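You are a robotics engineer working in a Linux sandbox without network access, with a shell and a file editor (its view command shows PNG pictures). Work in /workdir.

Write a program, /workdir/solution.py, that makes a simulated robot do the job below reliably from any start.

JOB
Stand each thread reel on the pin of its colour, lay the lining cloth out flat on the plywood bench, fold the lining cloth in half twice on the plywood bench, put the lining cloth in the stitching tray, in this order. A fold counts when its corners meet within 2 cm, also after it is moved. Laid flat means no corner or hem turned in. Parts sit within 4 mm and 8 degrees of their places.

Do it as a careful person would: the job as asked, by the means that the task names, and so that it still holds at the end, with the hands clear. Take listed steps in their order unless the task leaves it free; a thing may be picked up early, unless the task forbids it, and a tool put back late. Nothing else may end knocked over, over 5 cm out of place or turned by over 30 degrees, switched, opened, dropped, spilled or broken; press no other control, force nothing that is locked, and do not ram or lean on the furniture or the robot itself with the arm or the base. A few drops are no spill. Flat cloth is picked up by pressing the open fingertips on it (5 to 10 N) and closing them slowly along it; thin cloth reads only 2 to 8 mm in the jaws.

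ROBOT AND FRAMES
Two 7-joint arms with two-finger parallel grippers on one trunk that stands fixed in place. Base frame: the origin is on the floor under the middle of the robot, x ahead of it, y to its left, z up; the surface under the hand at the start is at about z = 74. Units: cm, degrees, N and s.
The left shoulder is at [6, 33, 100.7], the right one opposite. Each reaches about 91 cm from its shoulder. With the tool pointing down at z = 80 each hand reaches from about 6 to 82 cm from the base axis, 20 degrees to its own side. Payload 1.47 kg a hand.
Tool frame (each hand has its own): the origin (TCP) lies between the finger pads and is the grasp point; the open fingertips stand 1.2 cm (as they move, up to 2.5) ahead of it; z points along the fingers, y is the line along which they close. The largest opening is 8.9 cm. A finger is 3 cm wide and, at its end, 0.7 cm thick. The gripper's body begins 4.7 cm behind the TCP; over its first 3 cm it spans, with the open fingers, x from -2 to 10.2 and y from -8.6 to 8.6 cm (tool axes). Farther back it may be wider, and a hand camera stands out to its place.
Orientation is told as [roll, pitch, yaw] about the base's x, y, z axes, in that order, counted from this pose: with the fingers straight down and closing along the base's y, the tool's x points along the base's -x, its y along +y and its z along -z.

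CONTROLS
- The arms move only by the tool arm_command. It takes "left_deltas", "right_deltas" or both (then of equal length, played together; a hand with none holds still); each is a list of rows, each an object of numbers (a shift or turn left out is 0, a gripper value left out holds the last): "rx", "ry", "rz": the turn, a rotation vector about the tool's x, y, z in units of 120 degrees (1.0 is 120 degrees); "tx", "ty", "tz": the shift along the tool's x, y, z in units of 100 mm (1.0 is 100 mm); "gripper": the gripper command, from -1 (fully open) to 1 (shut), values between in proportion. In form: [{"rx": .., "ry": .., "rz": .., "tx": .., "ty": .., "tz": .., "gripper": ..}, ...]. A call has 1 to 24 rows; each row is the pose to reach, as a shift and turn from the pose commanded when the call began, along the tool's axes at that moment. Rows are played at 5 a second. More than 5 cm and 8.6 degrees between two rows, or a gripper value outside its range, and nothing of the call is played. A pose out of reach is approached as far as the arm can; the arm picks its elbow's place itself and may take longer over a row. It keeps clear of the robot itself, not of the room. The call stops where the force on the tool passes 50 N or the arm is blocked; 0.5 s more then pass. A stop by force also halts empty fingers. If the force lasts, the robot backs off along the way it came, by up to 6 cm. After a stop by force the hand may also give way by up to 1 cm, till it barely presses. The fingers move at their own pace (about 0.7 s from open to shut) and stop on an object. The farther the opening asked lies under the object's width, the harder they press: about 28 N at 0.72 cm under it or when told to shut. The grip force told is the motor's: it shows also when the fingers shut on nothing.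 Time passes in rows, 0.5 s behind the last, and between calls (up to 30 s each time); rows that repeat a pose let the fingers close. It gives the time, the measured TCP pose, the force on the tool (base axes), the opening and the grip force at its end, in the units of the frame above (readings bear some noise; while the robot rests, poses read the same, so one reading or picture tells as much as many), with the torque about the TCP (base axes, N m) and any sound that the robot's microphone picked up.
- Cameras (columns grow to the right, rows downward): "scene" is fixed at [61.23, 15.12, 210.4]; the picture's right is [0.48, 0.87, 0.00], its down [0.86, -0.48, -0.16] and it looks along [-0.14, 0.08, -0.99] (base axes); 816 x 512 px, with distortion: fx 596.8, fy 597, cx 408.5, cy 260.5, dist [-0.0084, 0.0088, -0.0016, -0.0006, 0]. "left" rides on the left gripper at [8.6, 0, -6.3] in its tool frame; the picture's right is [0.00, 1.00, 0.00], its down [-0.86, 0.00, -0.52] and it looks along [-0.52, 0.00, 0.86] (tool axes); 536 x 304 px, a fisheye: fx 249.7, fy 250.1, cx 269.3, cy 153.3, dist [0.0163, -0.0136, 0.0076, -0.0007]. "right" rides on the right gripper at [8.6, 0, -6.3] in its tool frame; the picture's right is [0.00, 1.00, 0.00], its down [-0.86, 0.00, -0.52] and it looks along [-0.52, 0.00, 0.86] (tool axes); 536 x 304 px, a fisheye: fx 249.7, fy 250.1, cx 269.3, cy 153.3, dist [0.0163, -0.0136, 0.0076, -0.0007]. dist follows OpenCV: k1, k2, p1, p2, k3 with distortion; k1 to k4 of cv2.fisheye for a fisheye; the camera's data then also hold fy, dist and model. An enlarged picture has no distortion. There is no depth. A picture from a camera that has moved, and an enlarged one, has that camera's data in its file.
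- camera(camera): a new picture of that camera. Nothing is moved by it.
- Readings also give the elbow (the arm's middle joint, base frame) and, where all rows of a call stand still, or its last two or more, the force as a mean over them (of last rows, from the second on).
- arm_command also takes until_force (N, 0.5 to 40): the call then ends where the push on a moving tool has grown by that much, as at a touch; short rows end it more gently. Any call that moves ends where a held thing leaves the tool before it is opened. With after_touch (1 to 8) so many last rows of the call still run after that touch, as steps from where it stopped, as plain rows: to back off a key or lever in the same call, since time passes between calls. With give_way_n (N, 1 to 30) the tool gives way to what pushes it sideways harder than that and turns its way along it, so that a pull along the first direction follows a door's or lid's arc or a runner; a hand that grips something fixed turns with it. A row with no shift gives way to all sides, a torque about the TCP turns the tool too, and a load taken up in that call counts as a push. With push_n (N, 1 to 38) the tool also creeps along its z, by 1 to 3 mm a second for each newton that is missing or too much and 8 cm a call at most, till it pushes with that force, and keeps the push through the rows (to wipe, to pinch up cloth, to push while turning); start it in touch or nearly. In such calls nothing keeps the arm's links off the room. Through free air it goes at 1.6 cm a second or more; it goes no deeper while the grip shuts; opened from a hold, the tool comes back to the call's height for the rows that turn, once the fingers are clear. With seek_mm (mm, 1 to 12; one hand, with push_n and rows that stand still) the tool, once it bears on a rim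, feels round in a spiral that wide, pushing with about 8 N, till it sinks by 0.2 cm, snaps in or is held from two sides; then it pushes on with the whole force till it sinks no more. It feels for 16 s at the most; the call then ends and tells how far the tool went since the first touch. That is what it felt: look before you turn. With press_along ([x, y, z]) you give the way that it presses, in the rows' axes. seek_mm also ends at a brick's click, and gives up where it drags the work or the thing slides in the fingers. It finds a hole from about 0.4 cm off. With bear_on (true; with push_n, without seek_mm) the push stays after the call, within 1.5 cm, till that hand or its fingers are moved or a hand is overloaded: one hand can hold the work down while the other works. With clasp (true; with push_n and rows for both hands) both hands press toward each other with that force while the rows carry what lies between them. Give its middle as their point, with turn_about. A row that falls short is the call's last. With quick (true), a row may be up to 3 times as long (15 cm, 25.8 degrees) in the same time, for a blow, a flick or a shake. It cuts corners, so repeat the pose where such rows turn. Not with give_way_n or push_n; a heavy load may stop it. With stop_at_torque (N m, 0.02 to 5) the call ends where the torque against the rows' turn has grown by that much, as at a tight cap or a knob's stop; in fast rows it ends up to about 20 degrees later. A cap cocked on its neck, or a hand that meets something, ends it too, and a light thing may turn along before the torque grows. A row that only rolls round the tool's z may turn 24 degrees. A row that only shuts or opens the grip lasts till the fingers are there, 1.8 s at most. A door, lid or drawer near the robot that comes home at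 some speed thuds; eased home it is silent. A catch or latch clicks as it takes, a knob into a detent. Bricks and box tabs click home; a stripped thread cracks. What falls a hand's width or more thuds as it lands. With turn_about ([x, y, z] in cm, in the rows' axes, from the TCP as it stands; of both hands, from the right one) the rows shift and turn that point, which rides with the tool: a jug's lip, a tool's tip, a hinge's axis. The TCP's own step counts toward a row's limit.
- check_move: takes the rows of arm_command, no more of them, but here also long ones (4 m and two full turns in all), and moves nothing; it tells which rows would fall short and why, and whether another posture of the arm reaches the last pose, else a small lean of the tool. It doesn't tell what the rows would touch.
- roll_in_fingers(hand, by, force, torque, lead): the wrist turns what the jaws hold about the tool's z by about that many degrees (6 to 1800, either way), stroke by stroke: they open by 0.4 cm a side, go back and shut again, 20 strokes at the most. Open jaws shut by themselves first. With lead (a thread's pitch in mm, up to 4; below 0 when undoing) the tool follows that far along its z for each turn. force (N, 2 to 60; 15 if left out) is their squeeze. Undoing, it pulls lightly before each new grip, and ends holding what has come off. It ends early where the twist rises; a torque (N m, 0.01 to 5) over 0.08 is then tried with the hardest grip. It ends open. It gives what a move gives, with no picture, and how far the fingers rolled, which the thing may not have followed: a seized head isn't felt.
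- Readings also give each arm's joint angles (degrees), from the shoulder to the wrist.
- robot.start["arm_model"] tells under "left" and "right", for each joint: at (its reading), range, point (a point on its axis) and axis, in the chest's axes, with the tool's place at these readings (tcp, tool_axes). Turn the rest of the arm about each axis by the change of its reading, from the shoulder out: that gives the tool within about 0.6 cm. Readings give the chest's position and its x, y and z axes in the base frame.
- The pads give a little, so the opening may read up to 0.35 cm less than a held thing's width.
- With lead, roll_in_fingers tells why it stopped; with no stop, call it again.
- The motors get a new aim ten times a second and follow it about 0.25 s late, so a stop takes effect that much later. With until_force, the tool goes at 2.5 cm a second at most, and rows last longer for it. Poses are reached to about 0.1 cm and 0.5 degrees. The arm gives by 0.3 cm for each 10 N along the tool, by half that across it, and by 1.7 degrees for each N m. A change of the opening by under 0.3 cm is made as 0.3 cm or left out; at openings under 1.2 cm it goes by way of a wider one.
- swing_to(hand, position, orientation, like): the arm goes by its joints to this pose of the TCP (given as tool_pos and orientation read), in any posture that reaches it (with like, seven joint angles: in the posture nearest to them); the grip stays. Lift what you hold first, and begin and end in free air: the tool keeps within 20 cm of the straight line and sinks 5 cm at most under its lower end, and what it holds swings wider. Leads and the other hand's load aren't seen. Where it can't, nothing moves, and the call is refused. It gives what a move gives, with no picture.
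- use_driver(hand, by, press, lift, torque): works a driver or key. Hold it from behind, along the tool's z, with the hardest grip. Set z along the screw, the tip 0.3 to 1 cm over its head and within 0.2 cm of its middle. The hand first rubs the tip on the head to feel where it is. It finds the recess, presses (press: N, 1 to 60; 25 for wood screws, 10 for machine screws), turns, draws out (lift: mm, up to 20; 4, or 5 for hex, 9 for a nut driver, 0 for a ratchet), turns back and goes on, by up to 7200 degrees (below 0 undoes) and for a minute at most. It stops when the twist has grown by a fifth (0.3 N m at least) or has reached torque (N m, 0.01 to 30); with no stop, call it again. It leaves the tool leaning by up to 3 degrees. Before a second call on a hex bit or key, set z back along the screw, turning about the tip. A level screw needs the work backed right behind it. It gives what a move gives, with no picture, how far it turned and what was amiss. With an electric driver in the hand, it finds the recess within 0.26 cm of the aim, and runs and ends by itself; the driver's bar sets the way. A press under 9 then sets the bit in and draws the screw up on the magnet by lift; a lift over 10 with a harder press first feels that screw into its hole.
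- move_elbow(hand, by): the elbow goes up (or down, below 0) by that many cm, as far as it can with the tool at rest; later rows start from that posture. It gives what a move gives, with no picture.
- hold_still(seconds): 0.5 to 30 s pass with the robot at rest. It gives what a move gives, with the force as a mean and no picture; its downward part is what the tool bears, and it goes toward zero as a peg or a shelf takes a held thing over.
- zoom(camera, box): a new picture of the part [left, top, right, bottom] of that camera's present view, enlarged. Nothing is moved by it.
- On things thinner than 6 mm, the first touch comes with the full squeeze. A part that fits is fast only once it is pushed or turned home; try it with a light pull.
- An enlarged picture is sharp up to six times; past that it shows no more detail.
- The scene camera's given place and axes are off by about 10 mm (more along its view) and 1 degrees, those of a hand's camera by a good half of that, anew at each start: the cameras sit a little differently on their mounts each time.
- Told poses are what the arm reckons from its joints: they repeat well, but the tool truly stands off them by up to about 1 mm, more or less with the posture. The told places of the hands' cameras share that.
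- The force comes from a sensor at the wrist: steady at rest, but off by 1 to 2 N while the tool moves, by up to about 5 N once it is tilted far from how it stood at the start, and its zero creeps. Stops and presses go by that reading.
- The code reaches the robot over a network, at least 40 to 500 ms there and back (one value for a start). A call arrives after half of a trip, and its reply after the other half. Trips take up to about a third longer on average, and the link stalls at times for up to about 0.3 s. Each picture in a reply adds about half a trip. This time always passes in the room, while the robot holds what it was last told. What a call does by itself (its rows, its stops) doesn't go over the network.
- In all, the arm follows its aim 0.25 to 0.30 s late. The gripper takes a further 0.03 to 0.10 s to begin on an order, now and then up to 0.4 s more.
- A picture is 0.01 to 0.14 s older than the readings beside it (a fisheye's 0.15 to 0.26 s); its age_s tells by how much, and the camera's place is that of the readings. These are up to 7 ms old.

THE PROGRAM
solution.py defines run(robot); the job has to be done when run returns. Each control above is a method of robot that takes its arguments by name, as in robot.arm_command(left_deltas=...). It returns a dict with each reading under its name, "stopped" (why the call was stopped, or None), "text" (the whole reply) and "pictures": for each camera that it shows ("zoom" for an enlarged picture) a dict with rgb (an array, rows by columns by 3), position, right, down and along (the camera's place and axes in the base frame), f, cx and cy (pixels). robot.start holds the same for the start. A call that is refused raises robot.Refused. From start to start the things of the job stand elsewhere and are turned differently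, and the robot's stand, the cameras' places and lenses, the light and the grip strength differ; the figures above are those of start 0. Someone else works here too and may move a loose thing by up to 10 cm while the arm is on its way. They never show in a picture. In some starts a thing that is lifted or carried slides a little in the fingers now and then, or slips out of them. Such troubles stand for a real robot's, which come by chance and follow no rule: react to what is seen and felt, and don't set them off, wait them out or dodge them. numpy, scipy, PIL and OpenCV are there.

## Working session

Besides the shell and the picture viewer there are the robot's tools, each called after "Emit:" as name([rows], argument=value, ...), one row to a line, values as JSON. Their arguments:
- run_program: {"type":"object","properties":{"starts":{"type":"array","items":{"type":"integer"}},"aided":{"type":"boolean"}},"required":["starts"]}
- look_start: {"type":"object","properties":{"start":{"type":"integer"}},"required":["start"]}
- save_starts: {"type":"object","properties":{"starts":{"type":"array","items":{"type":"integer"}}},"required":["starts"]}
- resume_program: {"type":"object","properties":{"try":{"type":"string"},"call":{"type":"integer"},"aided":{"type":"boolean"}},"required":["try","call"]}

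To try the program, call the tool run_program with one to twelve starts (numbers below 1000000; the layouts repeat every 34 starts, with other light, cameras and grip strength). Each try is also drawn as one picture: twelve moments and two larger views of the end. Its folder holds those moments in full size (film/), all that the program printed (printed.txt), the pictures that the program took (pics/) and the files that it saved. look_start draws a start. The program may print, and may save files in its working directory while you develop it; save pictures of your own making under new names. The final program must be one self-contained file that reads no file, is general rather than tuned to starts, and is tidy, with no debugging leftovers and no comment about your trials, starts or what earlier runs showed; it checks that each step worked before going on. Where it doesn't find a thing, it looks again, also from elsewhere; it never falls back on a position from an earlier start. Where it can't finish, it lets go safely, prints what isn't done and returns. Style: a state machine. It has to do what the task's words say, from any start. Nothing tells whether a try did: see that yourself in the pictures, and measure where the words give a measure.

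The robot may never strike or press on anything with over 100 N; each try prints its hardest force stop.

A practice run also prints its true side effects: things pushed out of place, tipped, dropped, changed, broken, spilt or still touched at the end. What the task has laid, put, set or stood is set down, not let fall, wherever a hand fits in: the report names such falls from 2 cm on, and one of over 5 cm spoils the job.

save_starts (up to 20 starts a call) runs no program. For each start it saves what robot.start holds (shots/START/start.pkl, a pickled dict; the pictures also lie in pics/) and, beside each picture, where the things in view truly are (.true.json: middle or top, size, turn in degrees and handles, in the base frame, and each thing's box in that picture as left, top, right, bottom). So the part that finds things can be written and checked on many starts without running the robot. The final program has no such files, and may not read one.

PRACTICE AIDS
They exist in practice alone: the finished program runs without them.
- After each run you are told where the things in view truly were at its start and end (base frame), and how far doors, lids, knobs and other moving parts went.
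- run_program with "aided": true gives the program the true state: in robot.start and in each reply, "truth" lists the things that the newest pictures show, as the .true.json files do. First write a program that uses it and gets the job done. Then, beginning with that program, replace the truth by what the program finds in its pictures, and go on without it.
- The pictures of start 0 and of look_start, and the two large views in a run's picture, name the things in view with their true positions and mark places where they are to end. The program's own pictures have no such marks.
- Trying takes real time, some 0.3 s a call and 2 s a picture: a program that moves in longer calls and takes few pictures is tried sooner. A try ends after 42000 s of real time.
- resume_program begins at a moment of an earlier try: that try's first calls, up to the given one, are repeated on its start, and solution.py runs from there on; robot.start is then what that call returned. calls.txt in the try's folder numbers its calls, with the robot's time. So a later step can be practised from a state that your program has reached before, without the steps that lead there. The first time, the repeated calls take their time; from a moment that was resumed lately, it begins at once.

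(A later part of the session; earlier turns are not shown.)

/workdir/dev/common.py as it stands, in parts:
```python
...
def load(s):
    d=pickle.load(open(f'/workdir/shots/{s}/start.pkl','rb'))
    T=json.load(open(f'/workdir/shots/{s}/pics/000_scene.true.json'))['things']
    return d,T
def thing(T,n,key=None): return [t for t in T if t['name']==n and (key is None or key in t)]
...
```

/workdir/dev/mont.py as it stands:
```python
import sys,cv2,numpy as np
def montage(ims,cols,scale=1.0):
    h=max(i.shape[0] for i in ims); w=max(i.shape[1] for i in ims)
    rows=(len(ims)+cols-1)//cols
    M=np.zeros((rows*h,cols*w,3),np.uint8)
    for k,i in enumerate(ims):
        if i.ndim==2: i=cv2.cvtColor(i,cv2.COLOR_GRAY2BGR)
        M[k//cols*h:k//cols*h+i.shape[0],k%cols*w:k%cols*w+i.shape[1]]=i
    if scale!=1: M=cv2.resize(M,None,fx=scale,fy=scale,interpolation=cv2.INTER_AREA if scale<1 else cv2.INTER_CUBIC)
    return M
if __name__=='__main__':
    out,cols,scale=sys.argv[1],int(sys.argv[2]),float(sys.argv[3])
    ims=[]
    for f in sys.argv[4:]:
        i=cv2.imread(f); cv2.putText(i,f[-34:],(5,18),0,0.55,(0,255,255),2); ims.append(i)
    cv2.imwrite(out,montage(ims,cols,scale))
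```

Emit:
run_program(starts=[19,18,32], aided=true)

```text
start 19: the program ran to its end; ended at 43 s after 28 calls; force stops 0; side effects: none; picture: runs/004_start19/film.png
truly, at the start (base frame, cm): stitching tray middle [56.2, -28.1, 76.7], turned -158.0 degrees; thread reel middle [72.3, 36.4, 76.8], turned -172.0 degrees; thread reel middle [37.9, 36.4, 76.8], turned -149.0 degrees; thread reel middle [47.1, 46.5, 77.7], turned -90.0 degrees; thread reel middle [53.3, 46.5, 77.7], turned -90.0 degrees; thread reel middle [60.7, 38.5, 76.8], turned 6.0 degrees; lining cloth middle [52.6, 15.9, 76.3], its own corners [[57.1, 17.6, 74.0], [59.9, 7.5, 74.1], [42.7, 5.4, 74.1], [46.0, 27.7, 74.1]], 30% lying open; plywood bench top [64.5, 5.7, 74.0], turned -90.0 degrees; stitching tray top [54.9, -24.9, 74.5], turned -158.0 degrees; reel board middle [47.1, 46.5, 74.4], turned -90.0 degrees
truly, at the end (base frame, cm): stitching tray middle [56.2, -28.1, 76.7], turned -158.0 degrees; thread reel middle [72.3, 36.4, 76.8], turned -172.0 degrees; thread reel middle [37.9, 36.4, 76.8], turned -149.0 degrees; thread reel middle [47.1, 46.5, 77.7], turned -90.0 degrees; thread reel middle [53.3, 46.5, 77.7], turned -90.0 degrees; thread reel middle [60.7, 38.5, 76.8], turned 6.0 degrees; lining cloth middle [52.6, 16.1, 76.2], its own corners [[57.1, 17.6, 74.0], [59.9, 7.5, 74.1], [42.7, 5.4, 74.1], [45.3, 29.1, 74.1]], 31% lying open; plywood bench top [64.5, 5.7, 74.0], turned -90.0 degrees; stitching tray top [54.9, -24.9, 74.5], turned -158.0 degrees
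0, -39.0] w0.0 F[0.8, 1.2, 0.6] g3.3 | r [39.95, -29.96, 110.06] h60 l[20.0, 35.0] w8.88 F[-0.1, -0.1, 0.1] g0.1
     ['taken']
     cloth [[57.1, 17.6, 74.0], [59.9, 7.5, 74.1], [42.7, 5.4, 74.1], [45.3, 29.1, 74.1]] 0.31 81.3
[25.9s real 145] lift stop=None | l [48.06, 14.03, 144.95] h-61 l[22.0, -39.0] w0.0 F[0.9, 1.3, 0.4] g3.6 | r [39.96, -29.97, 110.04] h60 l[20.0, 35.0] w8.88 F[-0.2, -0.1, -0.3] g0.1
     cloth [[57.1, 17.6, 74.0], [59.9, 7.5, 74.1], [42.7, 5.4, 74.1], [45.3, 29.1, 74.1]] 0.31 81.3
[25.9s real 146]  stop=None | l [48.06, 14.03, 144.95] h-61 l[22.0, -39.0] w0.0 F[0.9, 1.3, 0.4] g3.6 | r [39.96, -29.97, 110.04] h60 l[20.0, 35.0] w8.88 F[-0.2, -0.1, -0.3] g0.1
     ['taken']
     cloth [[57.1, 17.6, 74.0], [59.9, 7.5, 74.1], [42.7, 5.4, 74.1], [45.3, 29.1, 74.1]] 0.31 81.3
[27.9s real 152]  stop=None | l [48.09, 14.04, 144.94] h-61 l[22.0, -39.0] w0.0 F[0.8, 1.4, 0.6] g2.9 | r [40.03, -28.02, 109.96] h80 l[10.0, 58.0] w8.88 F[-0.3, -0.3, -0.2] g0.0
     cloth [[57.1, 17.6, 74.0], [59.9, 7.5, 74.1], [42.7, 5.4, 74.1], [45.3, 29.1, 74.1]] 0.31 81.3
[30.2s real 158]  stop=None | l [48.08, 14.04, 144.94] h-61 l[22.0, -39.0] w0.0 F[0.8, 1.6, 0.3] g3.8 | r [40.0, -24.84, 110.08] h80 l[19.0, 109.0] w8.88 F[-0.2, -0.3, -0.1] g0.0
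     cloth [[57.1, 17.6, 74.0], [59.9, 7.5, 74.1], [42.7, 5.4, 74.1], [45.3, 29.1, 74.1]] 0.31 81.3
[38.6s real 180] laid stop=None | l [27.99, 13.91, 80.02] h-40 l[-0.0, -0.0] w0.0 F[0.0, 0.4, 0.0] g3.3 | r [29.99, -40.02, 109.92] h60 l[20.0, 35.0] w8.88 F[-0.3, 0.1, -0.1] g0.0
     cloth [[57.1, 17.6, 74.0], [59.9, 7.5, 74.1], [42.7, 5.4, 74.1], [45.3, 29.1, 74.1]] 0.31 81.3
[42.7s real 191]  stop=stopped in row 15 (left hand): the arm was blocked; the commanded pose is now the measured one | l [29.61, 26.87, 111.27] h-24 l[23.0, -9.0] w5.02 F[0.5, 0.0, 0.4] g0.0 | r [29.98, -39.98, 109.93] h60 l[20.0, 35.0] w8.88 F[0.0, 0.0, 0.2] g0.1
     ['the left upper arm leant on something, up to 15 N', 'stops so far: 1', 'stopped in row 15 (left hand): the arm was blocked; the commanded pose is now the measured one']
     cloth [[57.1, 17.6, 74.0], [59.9, 7.5, 74.1], [42.7, 5.4, 74.1], [45.3, 29.1, 74.1]] 0.31 81.3
[42.7s real 193]  stop=None | l [29.61, 26.87, 111.27] h-24 l[23.0, -9.0] w5.02 F[0.5, 0.0, 0.4] g0.0 | r [29.98, -39.98, 109.93] h60 l[20.0, 35.0] w8.88 F[0.0, 0.0, 0.2] g0.1
     ['taken']
     cloth [[57.1, 17.6, 74.0], [59.9, 7.5, 74.1], [42.7, 5.4, 74.1], [45.3, 29.1, 74.1]] 0.31 81.3
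wall 1798723503.5765808

start 18: the program ran to its end; ended at 44 s after 28 calls; force stops 0; side effects: none; picture: runs/004_start18/film.png
truly, at the start (base frame, cm): stitching tray middle [63.0, -32.4, 76.7], turned 63.0 degrees; thread reel middle [65.7, 44.2, 76.8], turned 161.0 degrees; thread reel middle [74.5, 21.3, 76.8], turned -153.0 degrees; thread reel middle [46.4, 32.8, 77.7], turned -87.0 degrees; thread reel middle [52.6, 33.1, 77.7], turned -87.0 degrees; thread reel middle [32.4, 41.5, 76.8], turned 93.0 degrees; lining cloth middle [48.5, 6.9, 76.3], its own corners [[52.6, 10.3, 74.2], [58.0, 1.7, 74.9], [42.6, -6.4, 74.1], [35.9, 17.3, 74.0]], 27% lying open; plywood bench top [64.5, -4.2, 74.0], turned -90.0 degrees; stitching tray top [66.2, -34.0, 74.5], turned 63.0 degrees; reel board middle [46.4, 32.8, 74.4], turned -87.0 degrees
truly, at the end (base frame, cm): stitching tray middle [63.0, -32.4, 76.7], turned 63.0 degrees; thread reel middle [65.7, 44.2, 76.8], turned 161.0 degrees; thread reel middle [74.5, 21.3, 76.8], turned -153.0 degrees; thread reel middle [46.4, 32.8, 77.7], turned -87.0 degrees; thread reel middle [52.6, 33.1, 77.7], turned -87.0 degrees; thread reel middle [32.4, 41.5, 76.8], turned 93.0 degrees; lining cloth middle [50.8, 14.3, 75.5], its own corners [[55.8, 13.2, 74.1], [73.2, 12.6, 74.1], [54.2, 18.6, 74.8], [25.3, 15.7, 74.1]], 37% lying open; plywood bench top [64.5, -4.2, 74.0], turned -90.0 degrees; stitching tray top [66.2, -34.0, 74.5], turned 63.0 degrees; reel board middle [46.4, 32.8, 74.4], turned -87.0 degrees
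0] w8.88 F[0.4, 0.4, 0.2] g0.1
     ['taken']
     cloth [[48.8, 11.1, 92.4], [55.2, 8.9, 78.5], [47.3, 18.8, 98.9], [47.5, 14.5, 132.0]] 0.13 133.1
[25.7s real 170] lift stop=None | l [47.97, 14.1, 145.15] h-40 l[35.0, -29.0] w0.2 F[-0.3, -0.2, -0.2] g5.6 | r [39.99, -30.0, 110.0] h60 l[20.0, 35.0] w8.88 F[0.1, 0.3, 0.1] g0.2
     cloth [[49.4, 11.8, 102.4], [52.6, 7.4, 88.5], [49.7, 19.5, 109.2], [47.5, 14.6, 142.1]] 0.13 143.2
[25.7s real 172]  stop=None | l [47.97, 14.1, 145.15] h-40 l[35.0, -29.0] w0.2 F[-0.3, -0.2, -0.2] g5.6 | r [39.99, -30.0, 110.0] h60 l[20.0, 35.0] w8.88 F[0.1, 0.3, 0.1] g0.2
     ['taken']
     cloth [[49.6, 11.9, 102.4], [52.9, 7.2, 88.5], [49.9, 19.6, 109.2], [47.5, 14.5, 142.1]] 0.13 143.2
[27.9s real 186]  stop=None | l [47.98, 14.08, 145.15] h-40 l[35.0, -29.0] w0.2 F[-0.2, 0.0, -0.4] g5.2 | r [40.01, -27.96, 110.01] h80 l[10.0, 58.0] w8.88 F[-0.1, 0.7, 0.6] g0.1
     cloth [[49.9, 11.7, 102.5], [54.2, 8.2, 88.6], [48.7, 19.3, 109.0], [47.5, 14.5, 142.1]] 0.14 143.2
[31.1s real 213]  stop=None | l [47.96, 14.07, 145.15] h-40 l[35.0, -29.0] w0.2 F[-0.2, 0.2, -0.5] g5.0 | r [40.02, -25.14, 109.99] h80 l[20.0, 108.0] w8.88 F[-0.2, 0.8, 0.3] g0.0
     cloth [[49.9, 11.7, 102.5], [54.0, 8.1, 88.6], [48.9, 19.4, 109.1], [47.5, 14.5, 142.1]] 0.13 143.2
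[39.6s real 290] laid stop=None | l [27.94, 13.98, 80.05] h-40 l[0.0, 0.0] w0.2 F[-0.2, 0.3, 0.2] g5.0 | r [29.99, -40.04, 109.94] h60 l[20.0, 35.0] w8.88 F[-0.1, 0.2, 0.1] g0.1
     cloth [[55.8, 13.2, 74.1], [73.2, 12.6, 74.1], [54.0, 18.7, 74.7], [25.9, 15.7, 78.4]] 0.36 79.7
[43.6s real 308]  stop=stopped in row 11 (left hand): the arm was blocked (forearm on something outside); the commanded pose is now the measured one | l [28.35, 16.35, 97.82] h-37 l[4.0, -2.0] w4.96 F[-0.4, 0.2, -0.1] g0.1 | r [29.98, -40.04, 109.95] h60 l[20.0, 35.0] w8.88 F[0.4, 0.4, 0.3] g0.1
     ['the left forearm leant on something, up to 39 N', 'stops so far: 1', 'stopped in row 11 (left hand): the arm was blocked (forearm on something outside); the commanded pose is now the measured one']
     cloth [[55.8, 13.2, 74.1], [73.2, 12.6, 74.1], [54.2, 18.6, 74.8], [25.3, 15.7, 74.1]] 0.37 79.6
[43.6s real 310]  stop=None | l [28.35, 16.35, 97.82] h-37 l[4.0, -2.0] w4.96 F[-0.4, 0.2, -0.1] g0.1 | r [29.98, -40.04, 109.95] h60 l[20.0, 35.0] w8.88 F[0.4, 0.4, 0.3] g0.1
     ['taken']
     cloth [[55.8, 13.2, 74.1], [73.2, 12.6, 74.1], [54.2, 18.6, 74.8], [25.3, 15.7, 74.1]] 0.37 79.6
wall 1798723618.7779267

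start 32: the program ran to its end; ended at 47 s after 28 calls; force stops 0; side effects: none; picture: runs/004_start32/film.png
truly, at the start (base frame, cm): stitching tray middle [53.0, -10.6, 76.7], turned 7.0 degrees; thread reel middle [38.1, 61.0, 76.8], turned -121.0 degrees; thread reel middle [36.0, 69.9, 76.8], turned 132.0 degrees; thread reel middle [47.3, 54.0, 77.7], turned -86.0 degrees; thread reel middle [53.5, 54.4, 77.7], turned -86.0 degrees; thread reel middle [64.6, 64.7, 76.8], turned -42.0 degrees; lining cloth middle [45.6, 24.1, 76.3], its own corners [[49.5, 28.9, 74.1], [55.7, 19.3, 74.1], [38.7, 12.8, 74.1], [34.6, 36.5, 74.1]], 29% lying open; plywood bench top [64.5, 15.7, 74.0], turned -90.0 degrees; stitching tray top [53.5, -14.0, 74.5], turned 7.0 degrees; reel board middle [47.3, 54.0, 74.4], turned -86.0 degrees
truly, at the end (base frame, cm): stitching tray middle [53.0, -10.6, 76.7], turned 7.0 degrees; thread reel middle [38.1, 61.0, 76.8], turned -121.0 degrees; thread reel middle [36.0, 69.9, 76.8], turned 132.0 degrees; thread reel middle [47.3, 54.0, 77.7], turned -86.0 degrees; thread reel middle [53.5, 54.4, 77.7], turned -86.0 degrees; thread reel middle [64.6, 64.7, 76.8], turned -42.0 degrees; lining cloth middle [45.6, 24.3, 76.3], its own corners [[49.5, 28.9, 74.1], [55.6, 19.3, 74.1], [38.7, 12.9, 74.1], [35.0, 37.9, 74.3]], 30% lying open; plywood bench top [64.5, 15.7, 74.0], turned -90.0 degrees; stitching tray top [53.5, -14.0, 74.5], turned 7.0 degrees
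 cloth [[49.5, 28.9, 74.1], [55.6, 19.3, 74.1], [38.7, 12.9, 74.1], [35.0, 37.9, 74.3]] 0.3 80.8
[28.1s real 135] lift stop=None | l [48.14, 13.93, 144.87] h-48 l[30.0, -33.0] w0.0 F[-0.3, -1.0, 0.3] g6.7 | r [39.97, -30.02, 109.97] h60 l[20.0, 35.0] w8.88 F[-0.4, 0.0, -0.1] g0.0
     cloth [[49.5, 28.9, 74.1], [55.6, 19.3, 74.1], [38.7, 12.9, 74.1], [35.0, 37.9, 74.3]] 0.3 80.8
[28.1s real 136]  stop=None | l [48.14, 13.93, 144.87] h-48 l[30.0, -33.0] w0.0 F[-0.3, -1.0, 0.3] g6.7 | r [39.97, -30.02, 109.97] h60 l[20.0, 35.0] w8.88 F[-0.4, 0.0, -0.1] g0.0
     ['taken']
     cloth [[49.5, 28.9, 74.1], [55.6, 19.3, 74.1], [38.7, 12.9, 74.1], [35.0, 37.9, 74.3]] 0.3 80.8
[30.5s real 140]  stop=None | l [48.05, 13.97, 144.93] h-49 l[30.0, -33.0] w0.0 F[-0.5, -0.4, 0.8] g6.8 | r [39.99, -28.02, 110.12] h80 l[10.0, 58.0] w8.88 F[-0.2, 0.6, 0.0] g0.0
     cloth [[49.5, 28.9, 74.1], [55.6, 19.3, 74.1], [38.7, 12.9, 74.1], [35.0, 37.9, 74.3]] 0.3 80.8
[33.1s real 147]  stop=None | l [48.06, 13.95, 144.93] h-49 l[30.0, -33.0] w0.0 F[-0.3, -0.8, 0.5] g7.1 | r [40.08, -24.97, 109.94] h79 l[19.0, 108.0] w8.88 F[-0.5, 0.1, -0.2] g0.1
     cloth [[49.5, 28.9, 74.1], [55.6, 19.3, 74.1], [38.7, 12.9, 74.1], [35.0, 37.9, 74.3]] 0.3 80.8
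[41.5s real 170] laid stop=None | l [27.93, 13.97, 80.02] h-40 l[0.0, 0.0] w0.0 F[0.2, -0.5, 0.4] g7.0 | r [30.02, -40.04, 110.0] h60 l[20.0, 34.0] w8.88 F[0.0, 0.2, -0.1] g0.0
     cloth [[49.5, 28.9, 74.1], [55.6, 19.3, 74.1], [38.7, 12.9, 74.1], [35.0, 37.9, 74.3]] 0.3 80.8
[46.0s real 178]  stop=stopped in row 13 (left hand): the arm was blocked (upper arm on something outside); the commanded pose is now the measured one | l [30.03, 19.95, 103.23] h-31 l[12.0, -5.0] w5.03 F[-0.4, -0.5, 0.5] g0.0 | r [30.02, -40.03, 110.01] h60 l[20.0, 34.0] w8.88 F[-0.6, 0.1, 0.0] g0.0
     ['the left upper arm leant on something, up to 38 N', 'hardest press of base, trunk or arm so far: 33 N', 'stops so far: 1', 'stopped in row 13 (left hand): the arm was blocked (upper arm on something outside); the commanded pose is now the measured one']
     cloth [[49.5, 28.9, 74.1], [55.6, 19.3, 74.1], [38.7, 12.9, 74.1], [35.0, 37.9, 74.3]] 0.3 80.8
[46.0s real 181]  stop=None | l [30.03, 19.95, 103.23] h-31 l[12.0, -5.0] w5.03 F[-0.4, -0.5, 0.5] g0.0 | r [30.02, -40.03, 110.01] h60 l[20.0, 34.0] w8.88 F[-0.6, 0.1, 0.0] g0.0
     ['taken']
     cloth [[49.5, 28.9, 74.1], [55.6, 19.3, 74.1], [38.7, 12.9, 74.1], [35.0, 37.9, 74.3]] 0.3 80.8
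wall 1798723489.997565
```

```bash
cd /workdir && head -24 runs/004_start19/printed.txt | grep -v taken | cut -c1-150; head -22 runs/004_start18/printed.txt | tail -12| cut -c1-150; ls runs/004_start18/pics; python3 dev/mont.py tmp/a.png 4 0.8 runs/004_start18/pics/0*[1-9]_{left,zoom,right}.png runs/004_start19/pics/00[1-9]_{left,zoom}.png
```

```text
wall 1798723309.6376894
[0.0s real 0] start stop=None | l [25.64, 54.83, 109.36] h180 l[0.0, 0.0] w8.88 F[0.0, 0.0, 0.0] g0.1 | r [43.15, -16.77, 105.13] h180 l[0.0, -0.0] w8
     cloth [[57.1, 17.6, 74.0], [59.9, 7.5, 74.1], [42.7, 5.4, 74.1], [46.0, 27.7, 74.1]] 0.3 81.3
[2.9s real 7] turned stop=None | l [46.97, 25.88, 100.03] h-61 l[0.0, 0.0] w3.99 F[0.1, 0.3, 0.2] g0.0 | r [39.94, -29.98, 110.04] h60 l[20.0, 35.0] w
     cloth [[57.1, 17.6, 74.0], [59.9, 7.5, 74.1], [42.7, 5.4, 74.1], [46.0, 27.7, 74.1]] 0.3 81.3
[ 20.1 -11.6  -9.4 123.6  -2.3  67.9 -49.4] [ 3.840e+01 -5.610e+01 -3.830e+01  1.417e+02 -1.000e-01  6.090e+01
 -5.300e+01]
[4.3s real 9]  stop=None | l [46.96, 26.02, 86.02] h-60 l[-0.0, -0.0] w3.99 F[0.0, 0.1, 0.2] g0.0 | r [39.96, -29.97, 110.05] h60 l[20.0, 35.0] w8.88 
     cloth [[57.1, 17.6, 74.0], [59.9, 7.5, 74.1], [42.7, 5.4, 74.1], [46.0, 27.7, 74.1]] 0.3 81.3
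[5.5s real 15]  stop=None | l [47.04, 25.93, 77.49] h-61 l[-0.0, 0.0] w3.99 F[0.1, 0.4, -0.1] g0.1 | r [39.97, -29.97, 110.04] h60 l[20.0, 35.0] w8.88
     cloth [[57.1, 17.6, 74.0], [59.9, 7.5, 74.1], [42.7, 5.4, 74.1], [46.0, 27.7, 74.1]] 0.3 81.3
[7.1s real 27] touch stop=stopped in row 5 (left hand): the force on the tool changed by as much as was asked; the commanded pose now lies on the row'
     ["stopped in row 5 (left hand): the force on the tool changed by as much as was asked; the commanded pose now lies on the row's line, as far alon
     cloth [[57.1, 17.6, 74.0], [59.9, 7.5, 74.1], [42.7, 5.3, 74.1], [45.9, 27.8, 74.1]] 0.31 81.3
[16.9s real 116] pinch stop=None | l [47.07, 25.82, 76.55] h-61 l[0.0, -0.0] w0.0 F[-1.8, -0.8, 8.6] g3.6 | r [39.95, -29.98, 110.05] h60 l[20.0, 35.0
     cloth [[57.1, 17.6, 74.0], [59.9, 7.5, 74.1], [42.7, 5.4, 74.1], [45.2, 28.9, 74.1]] 0.29 81.3
[18.5s real 125] lift stop=None | l [46.85, 26.05, 84.65] h-61 l[0.0, -0.0] w0.0 F[-0.2, 0.4, -0.1] g3.1 | r [39.97, -29.97, 110.05] h60 l[20.0, 35.0]
     cloth [[57.1, 17.6, 74.0], [59.9, 7.5, 74.1], [42.7, 5.4, 74.1], [45.3, 29.1, 74.1]] 0.31 81.3
[20.7s real 131] lift stop=None | l [48.18, 14.0, 109.97] h-61 l[-0.0, -0.0] w0.0 F[0.0, 0.3, -0.2] g3.1 | r [39.96, -29.96, 110.05] h60 l[20.0, 35.0]
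     cloth [[57.1, 17.6, 74.0], [59.9, 7.5, 74.1], [42.7, 5.4, 74.1], [45.3, 29.1, 74.1]] 0.31 81.3
[20.7s real 132]  stop=None | l [48.18, 14.0, 109.97] h-61 l[-0.0, -0.0] w0.0 F[0.0, 0.3, -0.2] g3.1 | r [39.96, -29.96, 110.05] h60 l[20.0, 35.0] w8.
     cloth [[57.1, 17.6, 74.0], [59.9, 7.5, 74.1], [42.7, 5.4, 74.1], [45.3, 29.1, 74.1]] 0.31 81.3
[22.3s real 135] lift stop=None | l [48.05, 14.01, 124.92] h-61 l[-0.0, -0.0] w0.0 F[0.0, 0.4, -0.3] g2.7 | r [39.96, -29.96, 110.04] h60 l[20.0, 35.0
[6.9s real 27] touch stop=stopped in row 5 (left hand): the force on the tool changed by as much as was asked; the commanded pose now lies on the row'
     ["stopped in row 5 (left hand): the force on the tool changed by as much as was asked; the commanded pose now lies on the row's line, as far alon
     cloth [[52.6, 10.3, 74.2], [58.0, 1.7, 74.9], [42.6, -6.4, 74.1], [35.9, 18.7, 74.1]] 0.28 82.0
[15.7s real 92] pinch stop=None | l [37.6, 15.96, 76.62] h-39 l[0.0, -0.0] w0.2 F[-1.1, 1.9, 8.4] g5.0 | r [39.98, -30.0, 110.0] h60 l[20.0, 35.0] w8.
     cloth [[52.6, 10.3, 74.2], [58.0, 1.8, 75.0], [42.6, -6.4, 74.1], [35.5, 17.7, 74.8]] 0.28 81.6
[17.5s real 112] lift stop=None | l [37.26, 16.17, 84.62] h-40 l[-0.0, 0.0] w0.2 F[-0.2, 0.1, -0.4] g4.7 | r [39.99, -30.0, 110.0] h60 l[20.0, 35.0] w
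     cloth [[52.6, 10.3, 74.2], [58.0, 1.8, 75.0], [42.6, -6.4, 74.1], [35.1, 17.9, 82.8]] 0.3 82.8
[19.9s real 129] lift stop=None | l [48.01, 14.01, 110.01] h-40 l[-0.0, 0.0] w0.2 F[-0.3, -0.1, -0.4] g4.6 | r [39.99, -30.01, 109.99] h60 l[20.0, 35.
     cloth [[52.8, 9.9, 74.4], [57.8, 1.8, 75.1], [39.3, 13.6, 74.3], [46.0, 15.7, 108.3]] 0.21 108.3
[19.9s real 131]  stop=None | l [48.01, 14.01, 110.01] h-40 l[-0.0, 0.0] w0.2 F[-0.3, -0.1, -0.4] g4.6 | r [39.99, -30.01, 109.99] h60 l[20.0, 35.0] w
     ['taken']
     cloth [[52.8, 9.8, 74.3], [57.8, 1.8, 75.1], [40.6, 13.5, 74.4], [46.0, 15.7, 108.3]] 0.2 108.4
000_left.json
000_left.png
000_right.json
000_right.png
000_scene.json
000_scene.png
003_left.json
003_left.png
007_left.json
007_left.png
010_zoom.json
010_zoom.png
012_zoom.json
012_zoom.png
014_scene.json
014_scene.png
016_scene.json
016_scene.png
018_scene.json
018_scene.png
020_scene.json
020_scene.png
022_right.json
022_right.png
025_right.json
025_right.png
026_zoom.json
026_zoom.png
032_scene.json
032_scene.png
033_left.json
033_left.png[ WARN:0@0.061] global loadsave.cpp:275 findDecoder imread_('runs/004_start19/pics/00[1-9]_zoom.png'): can't open/read file: check file path/integrity
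Traceback (most recent call last):
  File "/workdir/dev/mont.py", line 16, in <module>
    cv2.imwrite(out,montage(ims,cols,scale))
                    ~~~~~~~^^^^^^^^^^^^^^^^
  File "/workdir/dev/mont.py", line 3, in montage
    h=max(i.shape[0] for i in ims); w=max(i.shape[1] for i in ims)
  File "/workdir/dev/mont.py", line 3, in <genexpr>
    h=max(i.shape[0] for i in ims); w=max(i.shape[1] for i in ims)
          ^^^^^^^
AttributeError: 'NoneType' object has no attribute 'shape'
```

View /workdir/runs/004_start18/film.png

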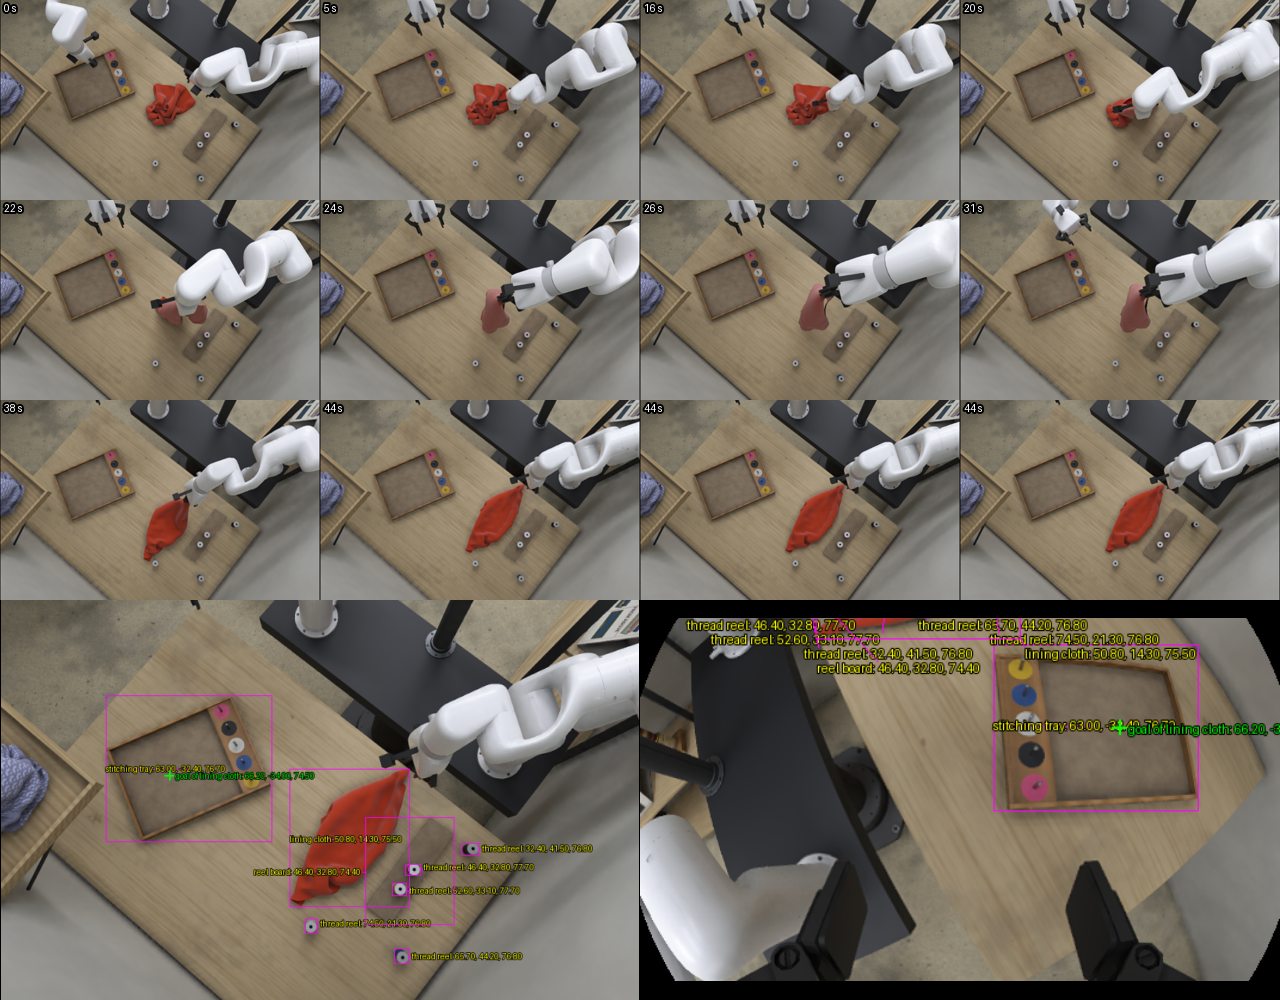

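View /workdir/tmp/a.png

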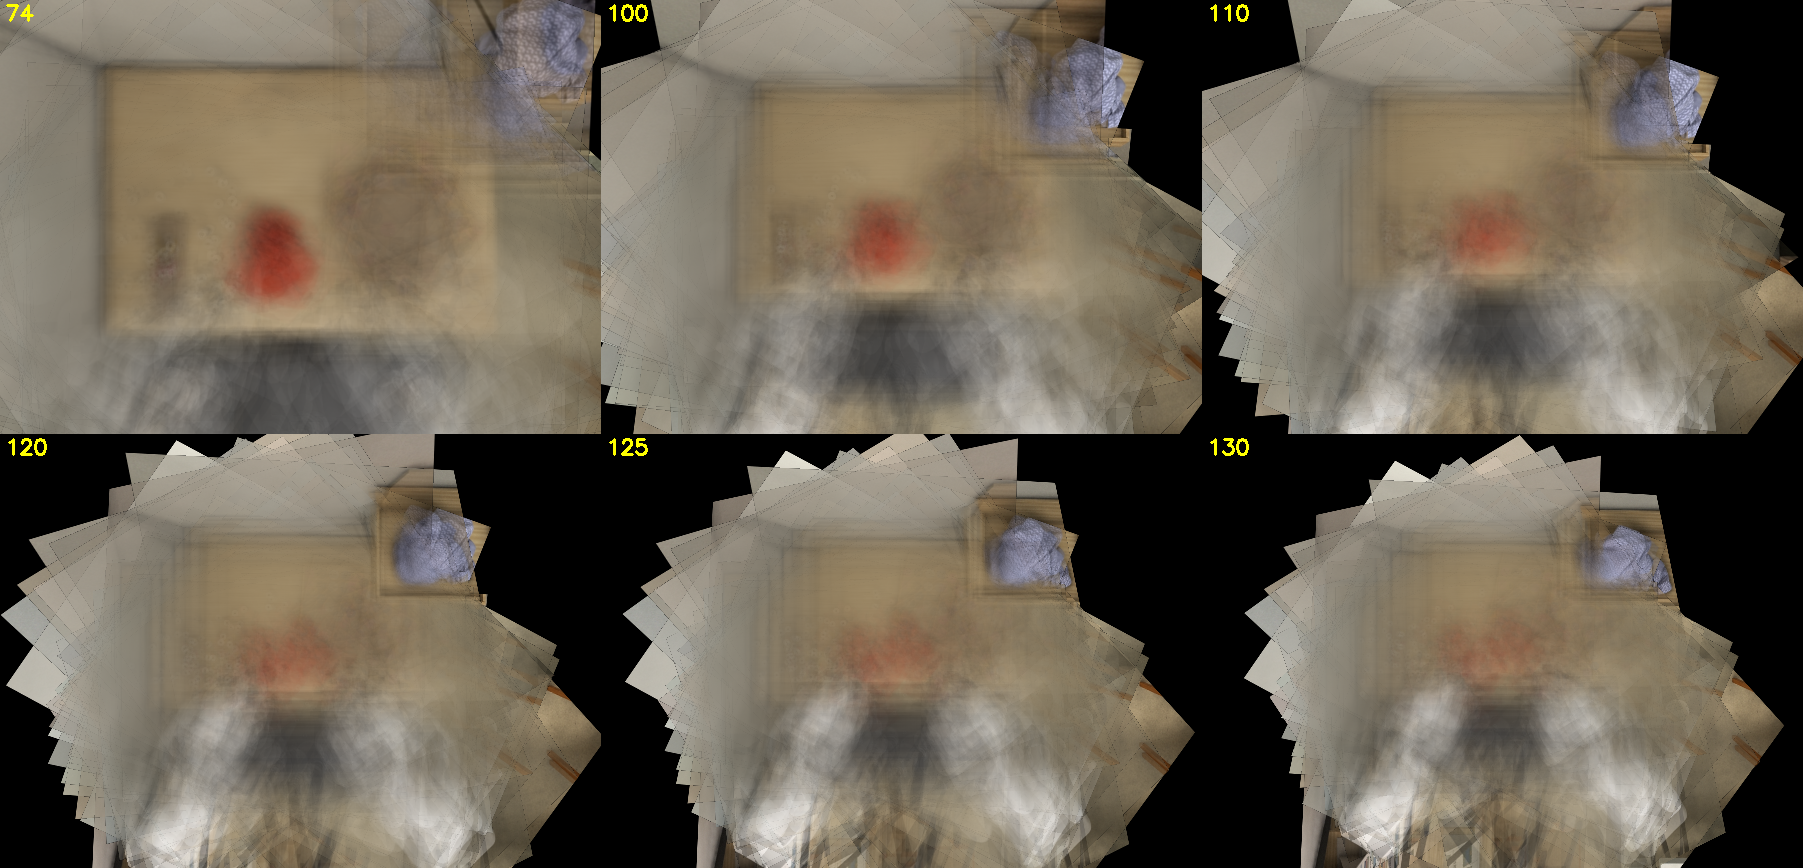

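```bash
cd /workdir && P=runs/004_start18/pics; Q=runs/004_start19/pics; python3 dev/mont.py tmp/a.png 4 0.8 $P/007_left.png $P/010_zoom.png $P/012_zoom.png $P/025_right.png $P/026_zoom.png $Q/007_left.png $Q/010_zoom.png $P/022_right.png;  python3 dev/mont.py tmp/b.png 2 1.0 shots/{17,30,27,21}/pics/000_scene.png; grep -A1 touch runs/004_start18/printed.txt | head -1
```

```text
[6.9s real 27] touch stop=stopped in row 5 (left hand): the force on the tool changed by as much as was asked; the commanded pose now lies on the row's line, as far along as the tool got | l [37.47, 16.04, 76.57] h-39 l[0.0, -0.0] w4.0 F[-0.2, 0.3, 1.0] g0.5 | r [39.99, -30.01, 110.0] h60 l[20.0, 35.0] w8.88 F[0.3, -0.2, -0.1] g0.1
```

View /workdir/tmp/a.png

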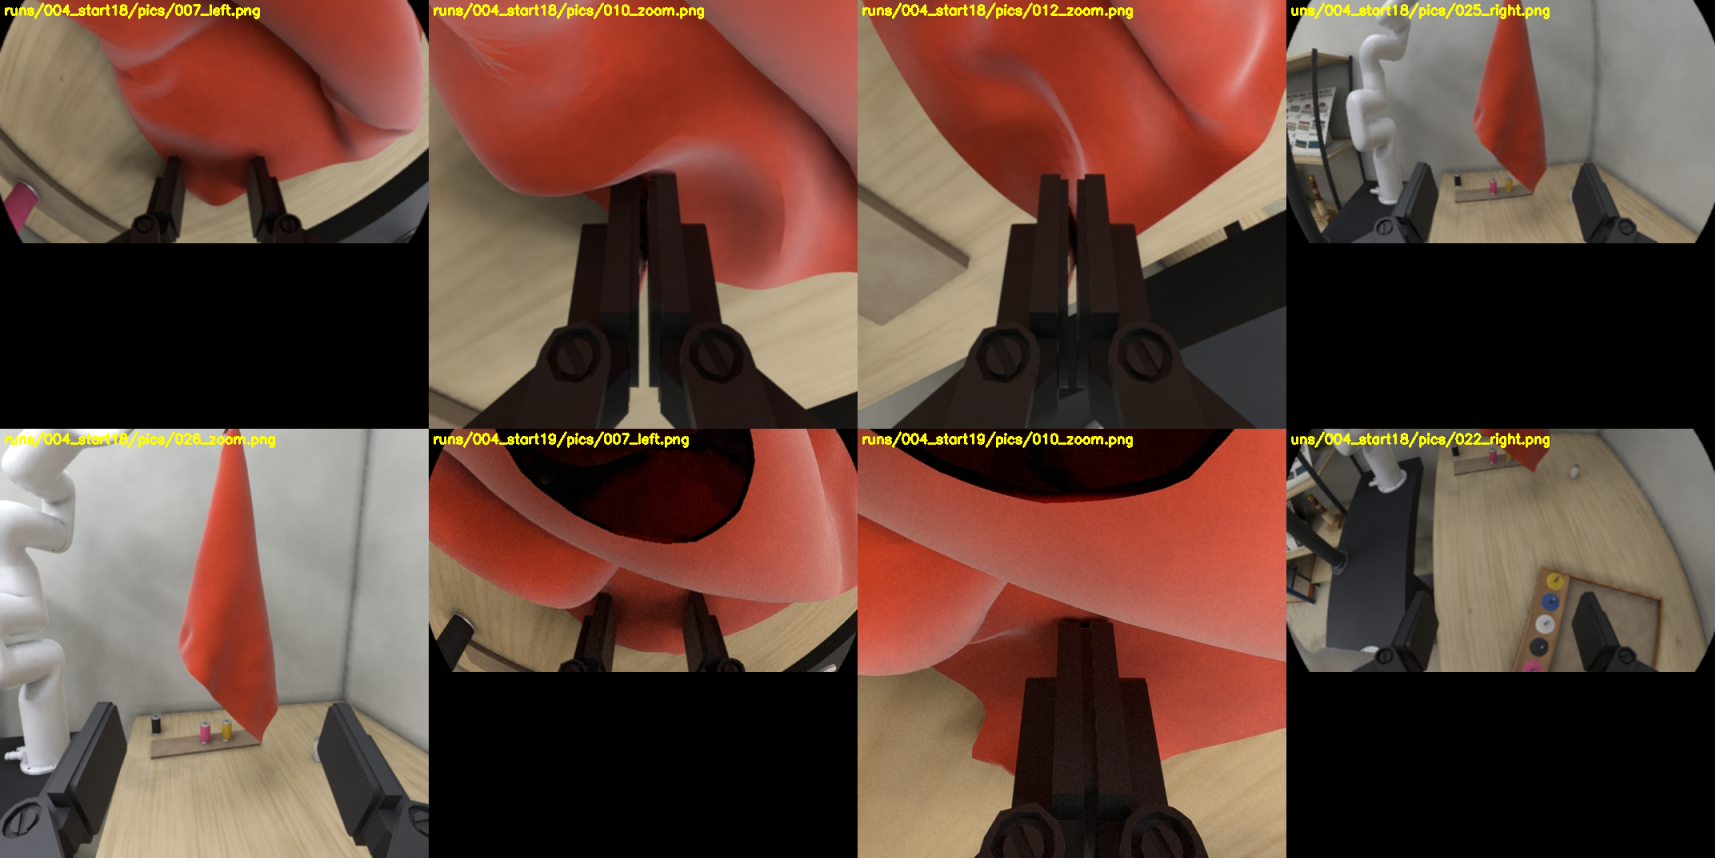

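View /workdir/tmp/b.png

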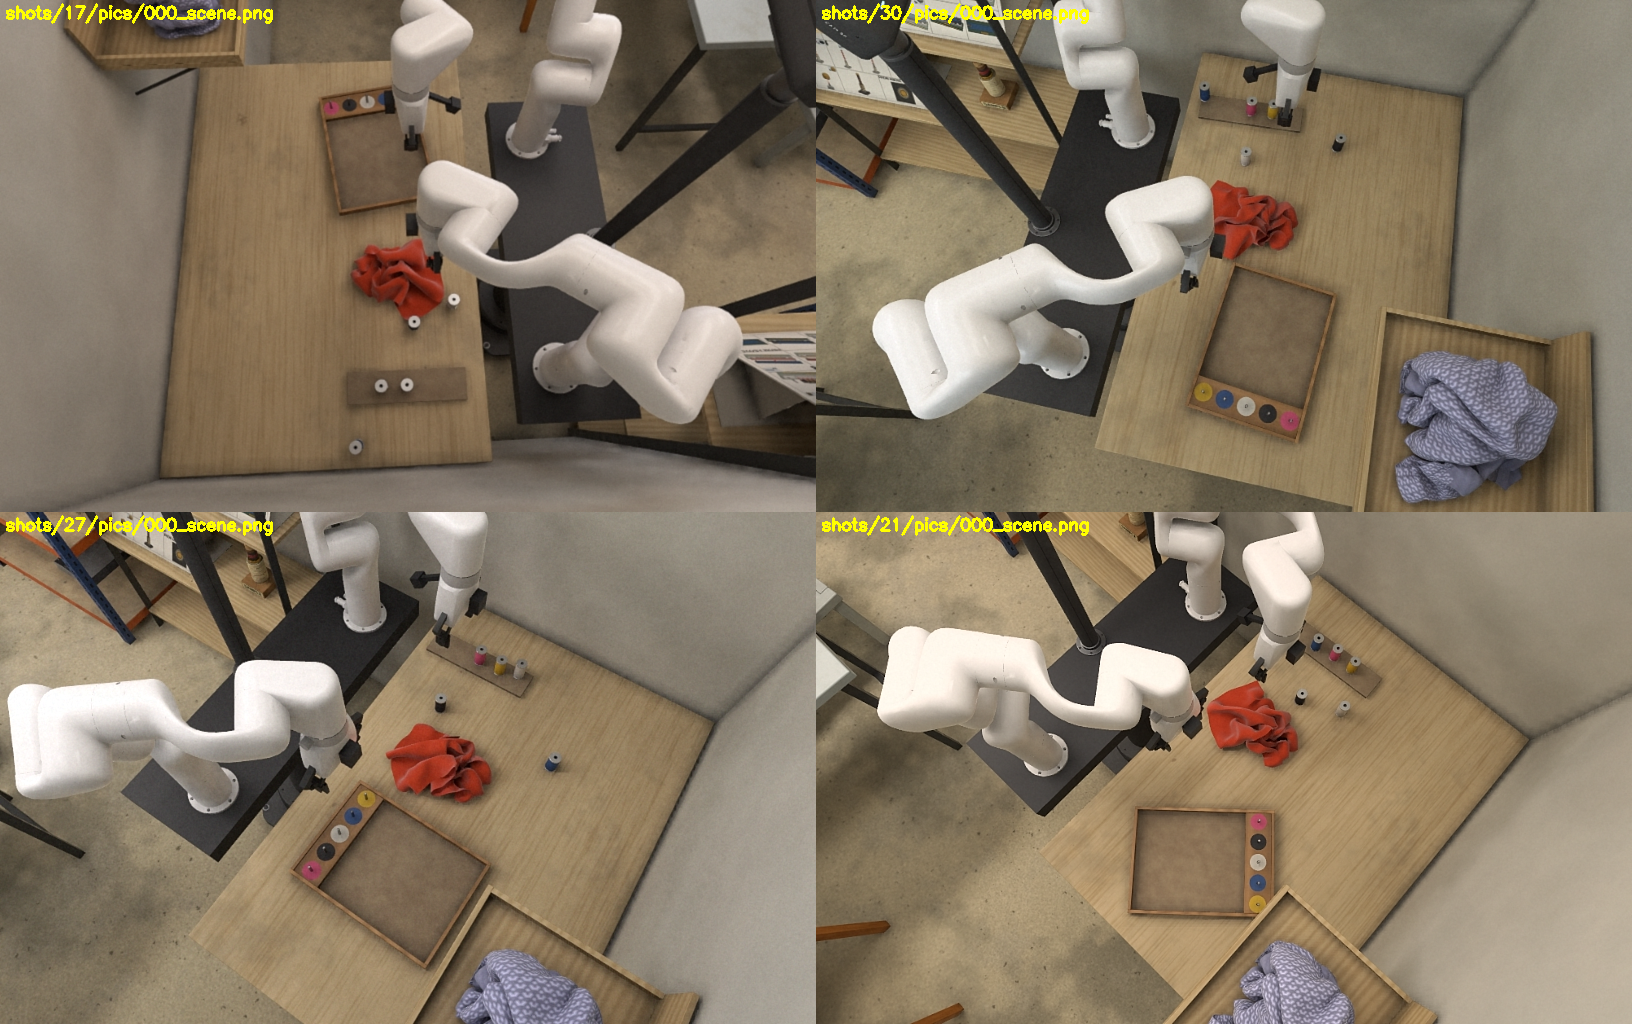

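```bash
cd /workdir && cat > dev/rack.py <<'E'
from common import *
def ray(p,u,v): return p['right']*(u-p['cx'])/p['f']+p['down']*(v-p['cy'])/p['f']+p['along']
A=[];B=[]
for s,pts in ((17,[(700,309),(810,279)]),(30,[(242,140),(170,0)]),(27,[(288,100),(268,0)])):
    d,T=load(s);p=d['pictures']['scene'];b=np.array(thing(T,'plywood bench')[0]['top'])
    for uv in pts:
        r=ray(p,*uv)[:2];r/=np.linalg.norm(r);n=np.array([-r[1],r[0]]);A.append(n);B.append(n@(p['position']-b)[:2])
x=np.linalg.lstsq(np.array(A),np.array(B),rcond=None);print('front post rel bench',x[0],x[1])
for s in range(40):
    d,T=load(s);b=np.array(thing(T,'plywood bench')[0]['top'])
    print(s,b[:2],d['left_elbow'],d['left_joint angles'],d['right_elbow'],d['right_joint angles']) if s in(0,1,2,7,9,12,13,17,19,23,30,32) else 0
E
python3 dev/rack.py; python3 dev/mont.py tmp/a.png 2 1.0 runs/004_start{19,32}/pics/025_right.png runs/004_start{19,32}/pics/032_scene.png
```

```text
front post rel bench [-79.42808479  28.64001991] [3.92620329]
0 [59.5 30.7] [4.29, 27.8, 130.0] [-53.2, -19.6, 19.1, 116.2, 6.3, 82.5, 144.0] [11.39, -26.8, 129.31] [45.9, 5.9, 4.4, 93.4, -0.5, 80.6, -129.6]
1 [59.5  0.7] [5.08, 35.3, 130.4] [39.8, -14.0, -13.7, 115.2, -3.3, 78.4, -152.8] [8.09, -44.89, 127.89] [80.9, -29.4, -49.4, 125.2, -22.5, 76.1, -138.8]
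2 [64.5 -4.3] [3.61, 36.21, 130.21] [44.0, -17.7, -7.3, 116.5, -2.3, 81.1, -142.7] [7.1, -46.61, 127.1] [79.1, -33.8, -43.9, 116.0, -22.7, 89.7, -139.5]
7 [59.5 -9.3] [7.2, 33.4, 130.4] [41.1, -8.7, -12.1, 111.1, -1.9, 77.4, -150.5] [6.6, -47.5, 126.7] [78.2, -35.9, -43.1, 116.9, -23.6, 90.8, -139.4]
9 [64.5 -4.3] [6.8, 33.81, 130.4] [40.1, -9.8, -12.6, 120.6, -2.3, 69.0, -151.5] [12.8, -47.1, 126.0] [-83.4, 32.3, 101.7, 112.1, -32.5, 77.4, -151.7]
12 [64.5 -4.2] [7.39, 34.52, 130.4] [52.1, -10.0, -23.0, 116.7, -4.0, 72.4, -149.4] [2.7, -44.28, 128.0] [62.8, -32.2, -24.6, 121.5, -12.9, 88.3, -137.9]
13 [64.5  5.7] [6.41, 47.2, 126.9] [74.1, -33.2, -55.3, 124.7, -27.4, 77.5, -149.8] [9.39, -38.92, 129.71] [83.4, -17.2, -51.0, 119.5, -14.0, 72.1, -141.9]
17 [64.5 -4.3] [4.5, 34.89, 130.41] [42.1, -14.6, -4.3, 117.4, -1.1, 77.2, -141.8] [7.49, -46.4, 127.19] [79.5, -32.7, -48.4, 126.7, -24.4, 77.6, -138.4]
19 [64.5  5.7] [-3.21, 24.2, 127.59] [-44.6, -35.5, -2.4, 127.7, -1.4, 87.9, 133.6] [9.2, -42.69, 128.7] [84.8, -25.0, -50.3, 117.4, -19.3, 79.7, -139.2]
23 [59.5 -9.3] [8.3, 31.51, 130.29] [27.5, -4.9, 2.6, 111.9, 0.2, 73.0, -149.9] [6.39, -47.89, 126.51] [77.8, -36.7, -42.7, 116.9, -23.9, 91.7, -139.4]
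30 [59.5  5.7] [7.89, 44.31, 128.19] [75.5, -25.7, -62.3, 119.4, -23.5, 74.6, -157.6] [4.11, -40.0, 129.61] [59.7, -23.2, -21.2, 117.6, -8.1, 84.2, -139.1]
32 [64.5 15.7] [3.3, 19.61, 127.11] [-75.0, -37.4, 9.5, 139.0, 5.9, 78.1, 111.3] [7.6, -31.1, 130.38] [36.3, -5.4, 5.9, 101.2, 0.5, 84.2, -137.8][ WARN:0@0.012] global loadsave.cpp:275 findDecoder imread_('runs/004_start19/pics/025_right.png'): can't open/read file: check file path/integrity
[ WARN:0@0.012] global loadsave.cpp:275 findDecoder imread_('runs/004_start32/pics/025_right.png'): can't open/read file: check file path/integrity
[ WARN:0@0.012] global loadsave.cpp:275 findDecoder imread_('runs/004_start19/pics/032_scene.png'): can't open/read file: check file path/integrity
Traceback (most recent call last):
  File "/workdir/dev/mont.py", line 16, in <module>
    cv2.imwrite(out,montage(ims,cols,scale))
                    ~~~~~~~^^^^^^^^^^^^^^^^
  File "/workdir/dev/mont.py", line 3, in montage
    h=max(i.shape[0] for i in ims); w=max(i.shape[1] for i in ims)
  File "/workdir/dev/mont.py", line 3, in <genexpr>
    h=max(i.shape[0] for i in ims); w=max(i.shape[1] for i in ims)
          ^^^^^^^
AttributeError: 'NoneType' object has no attribute 'shape'
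```

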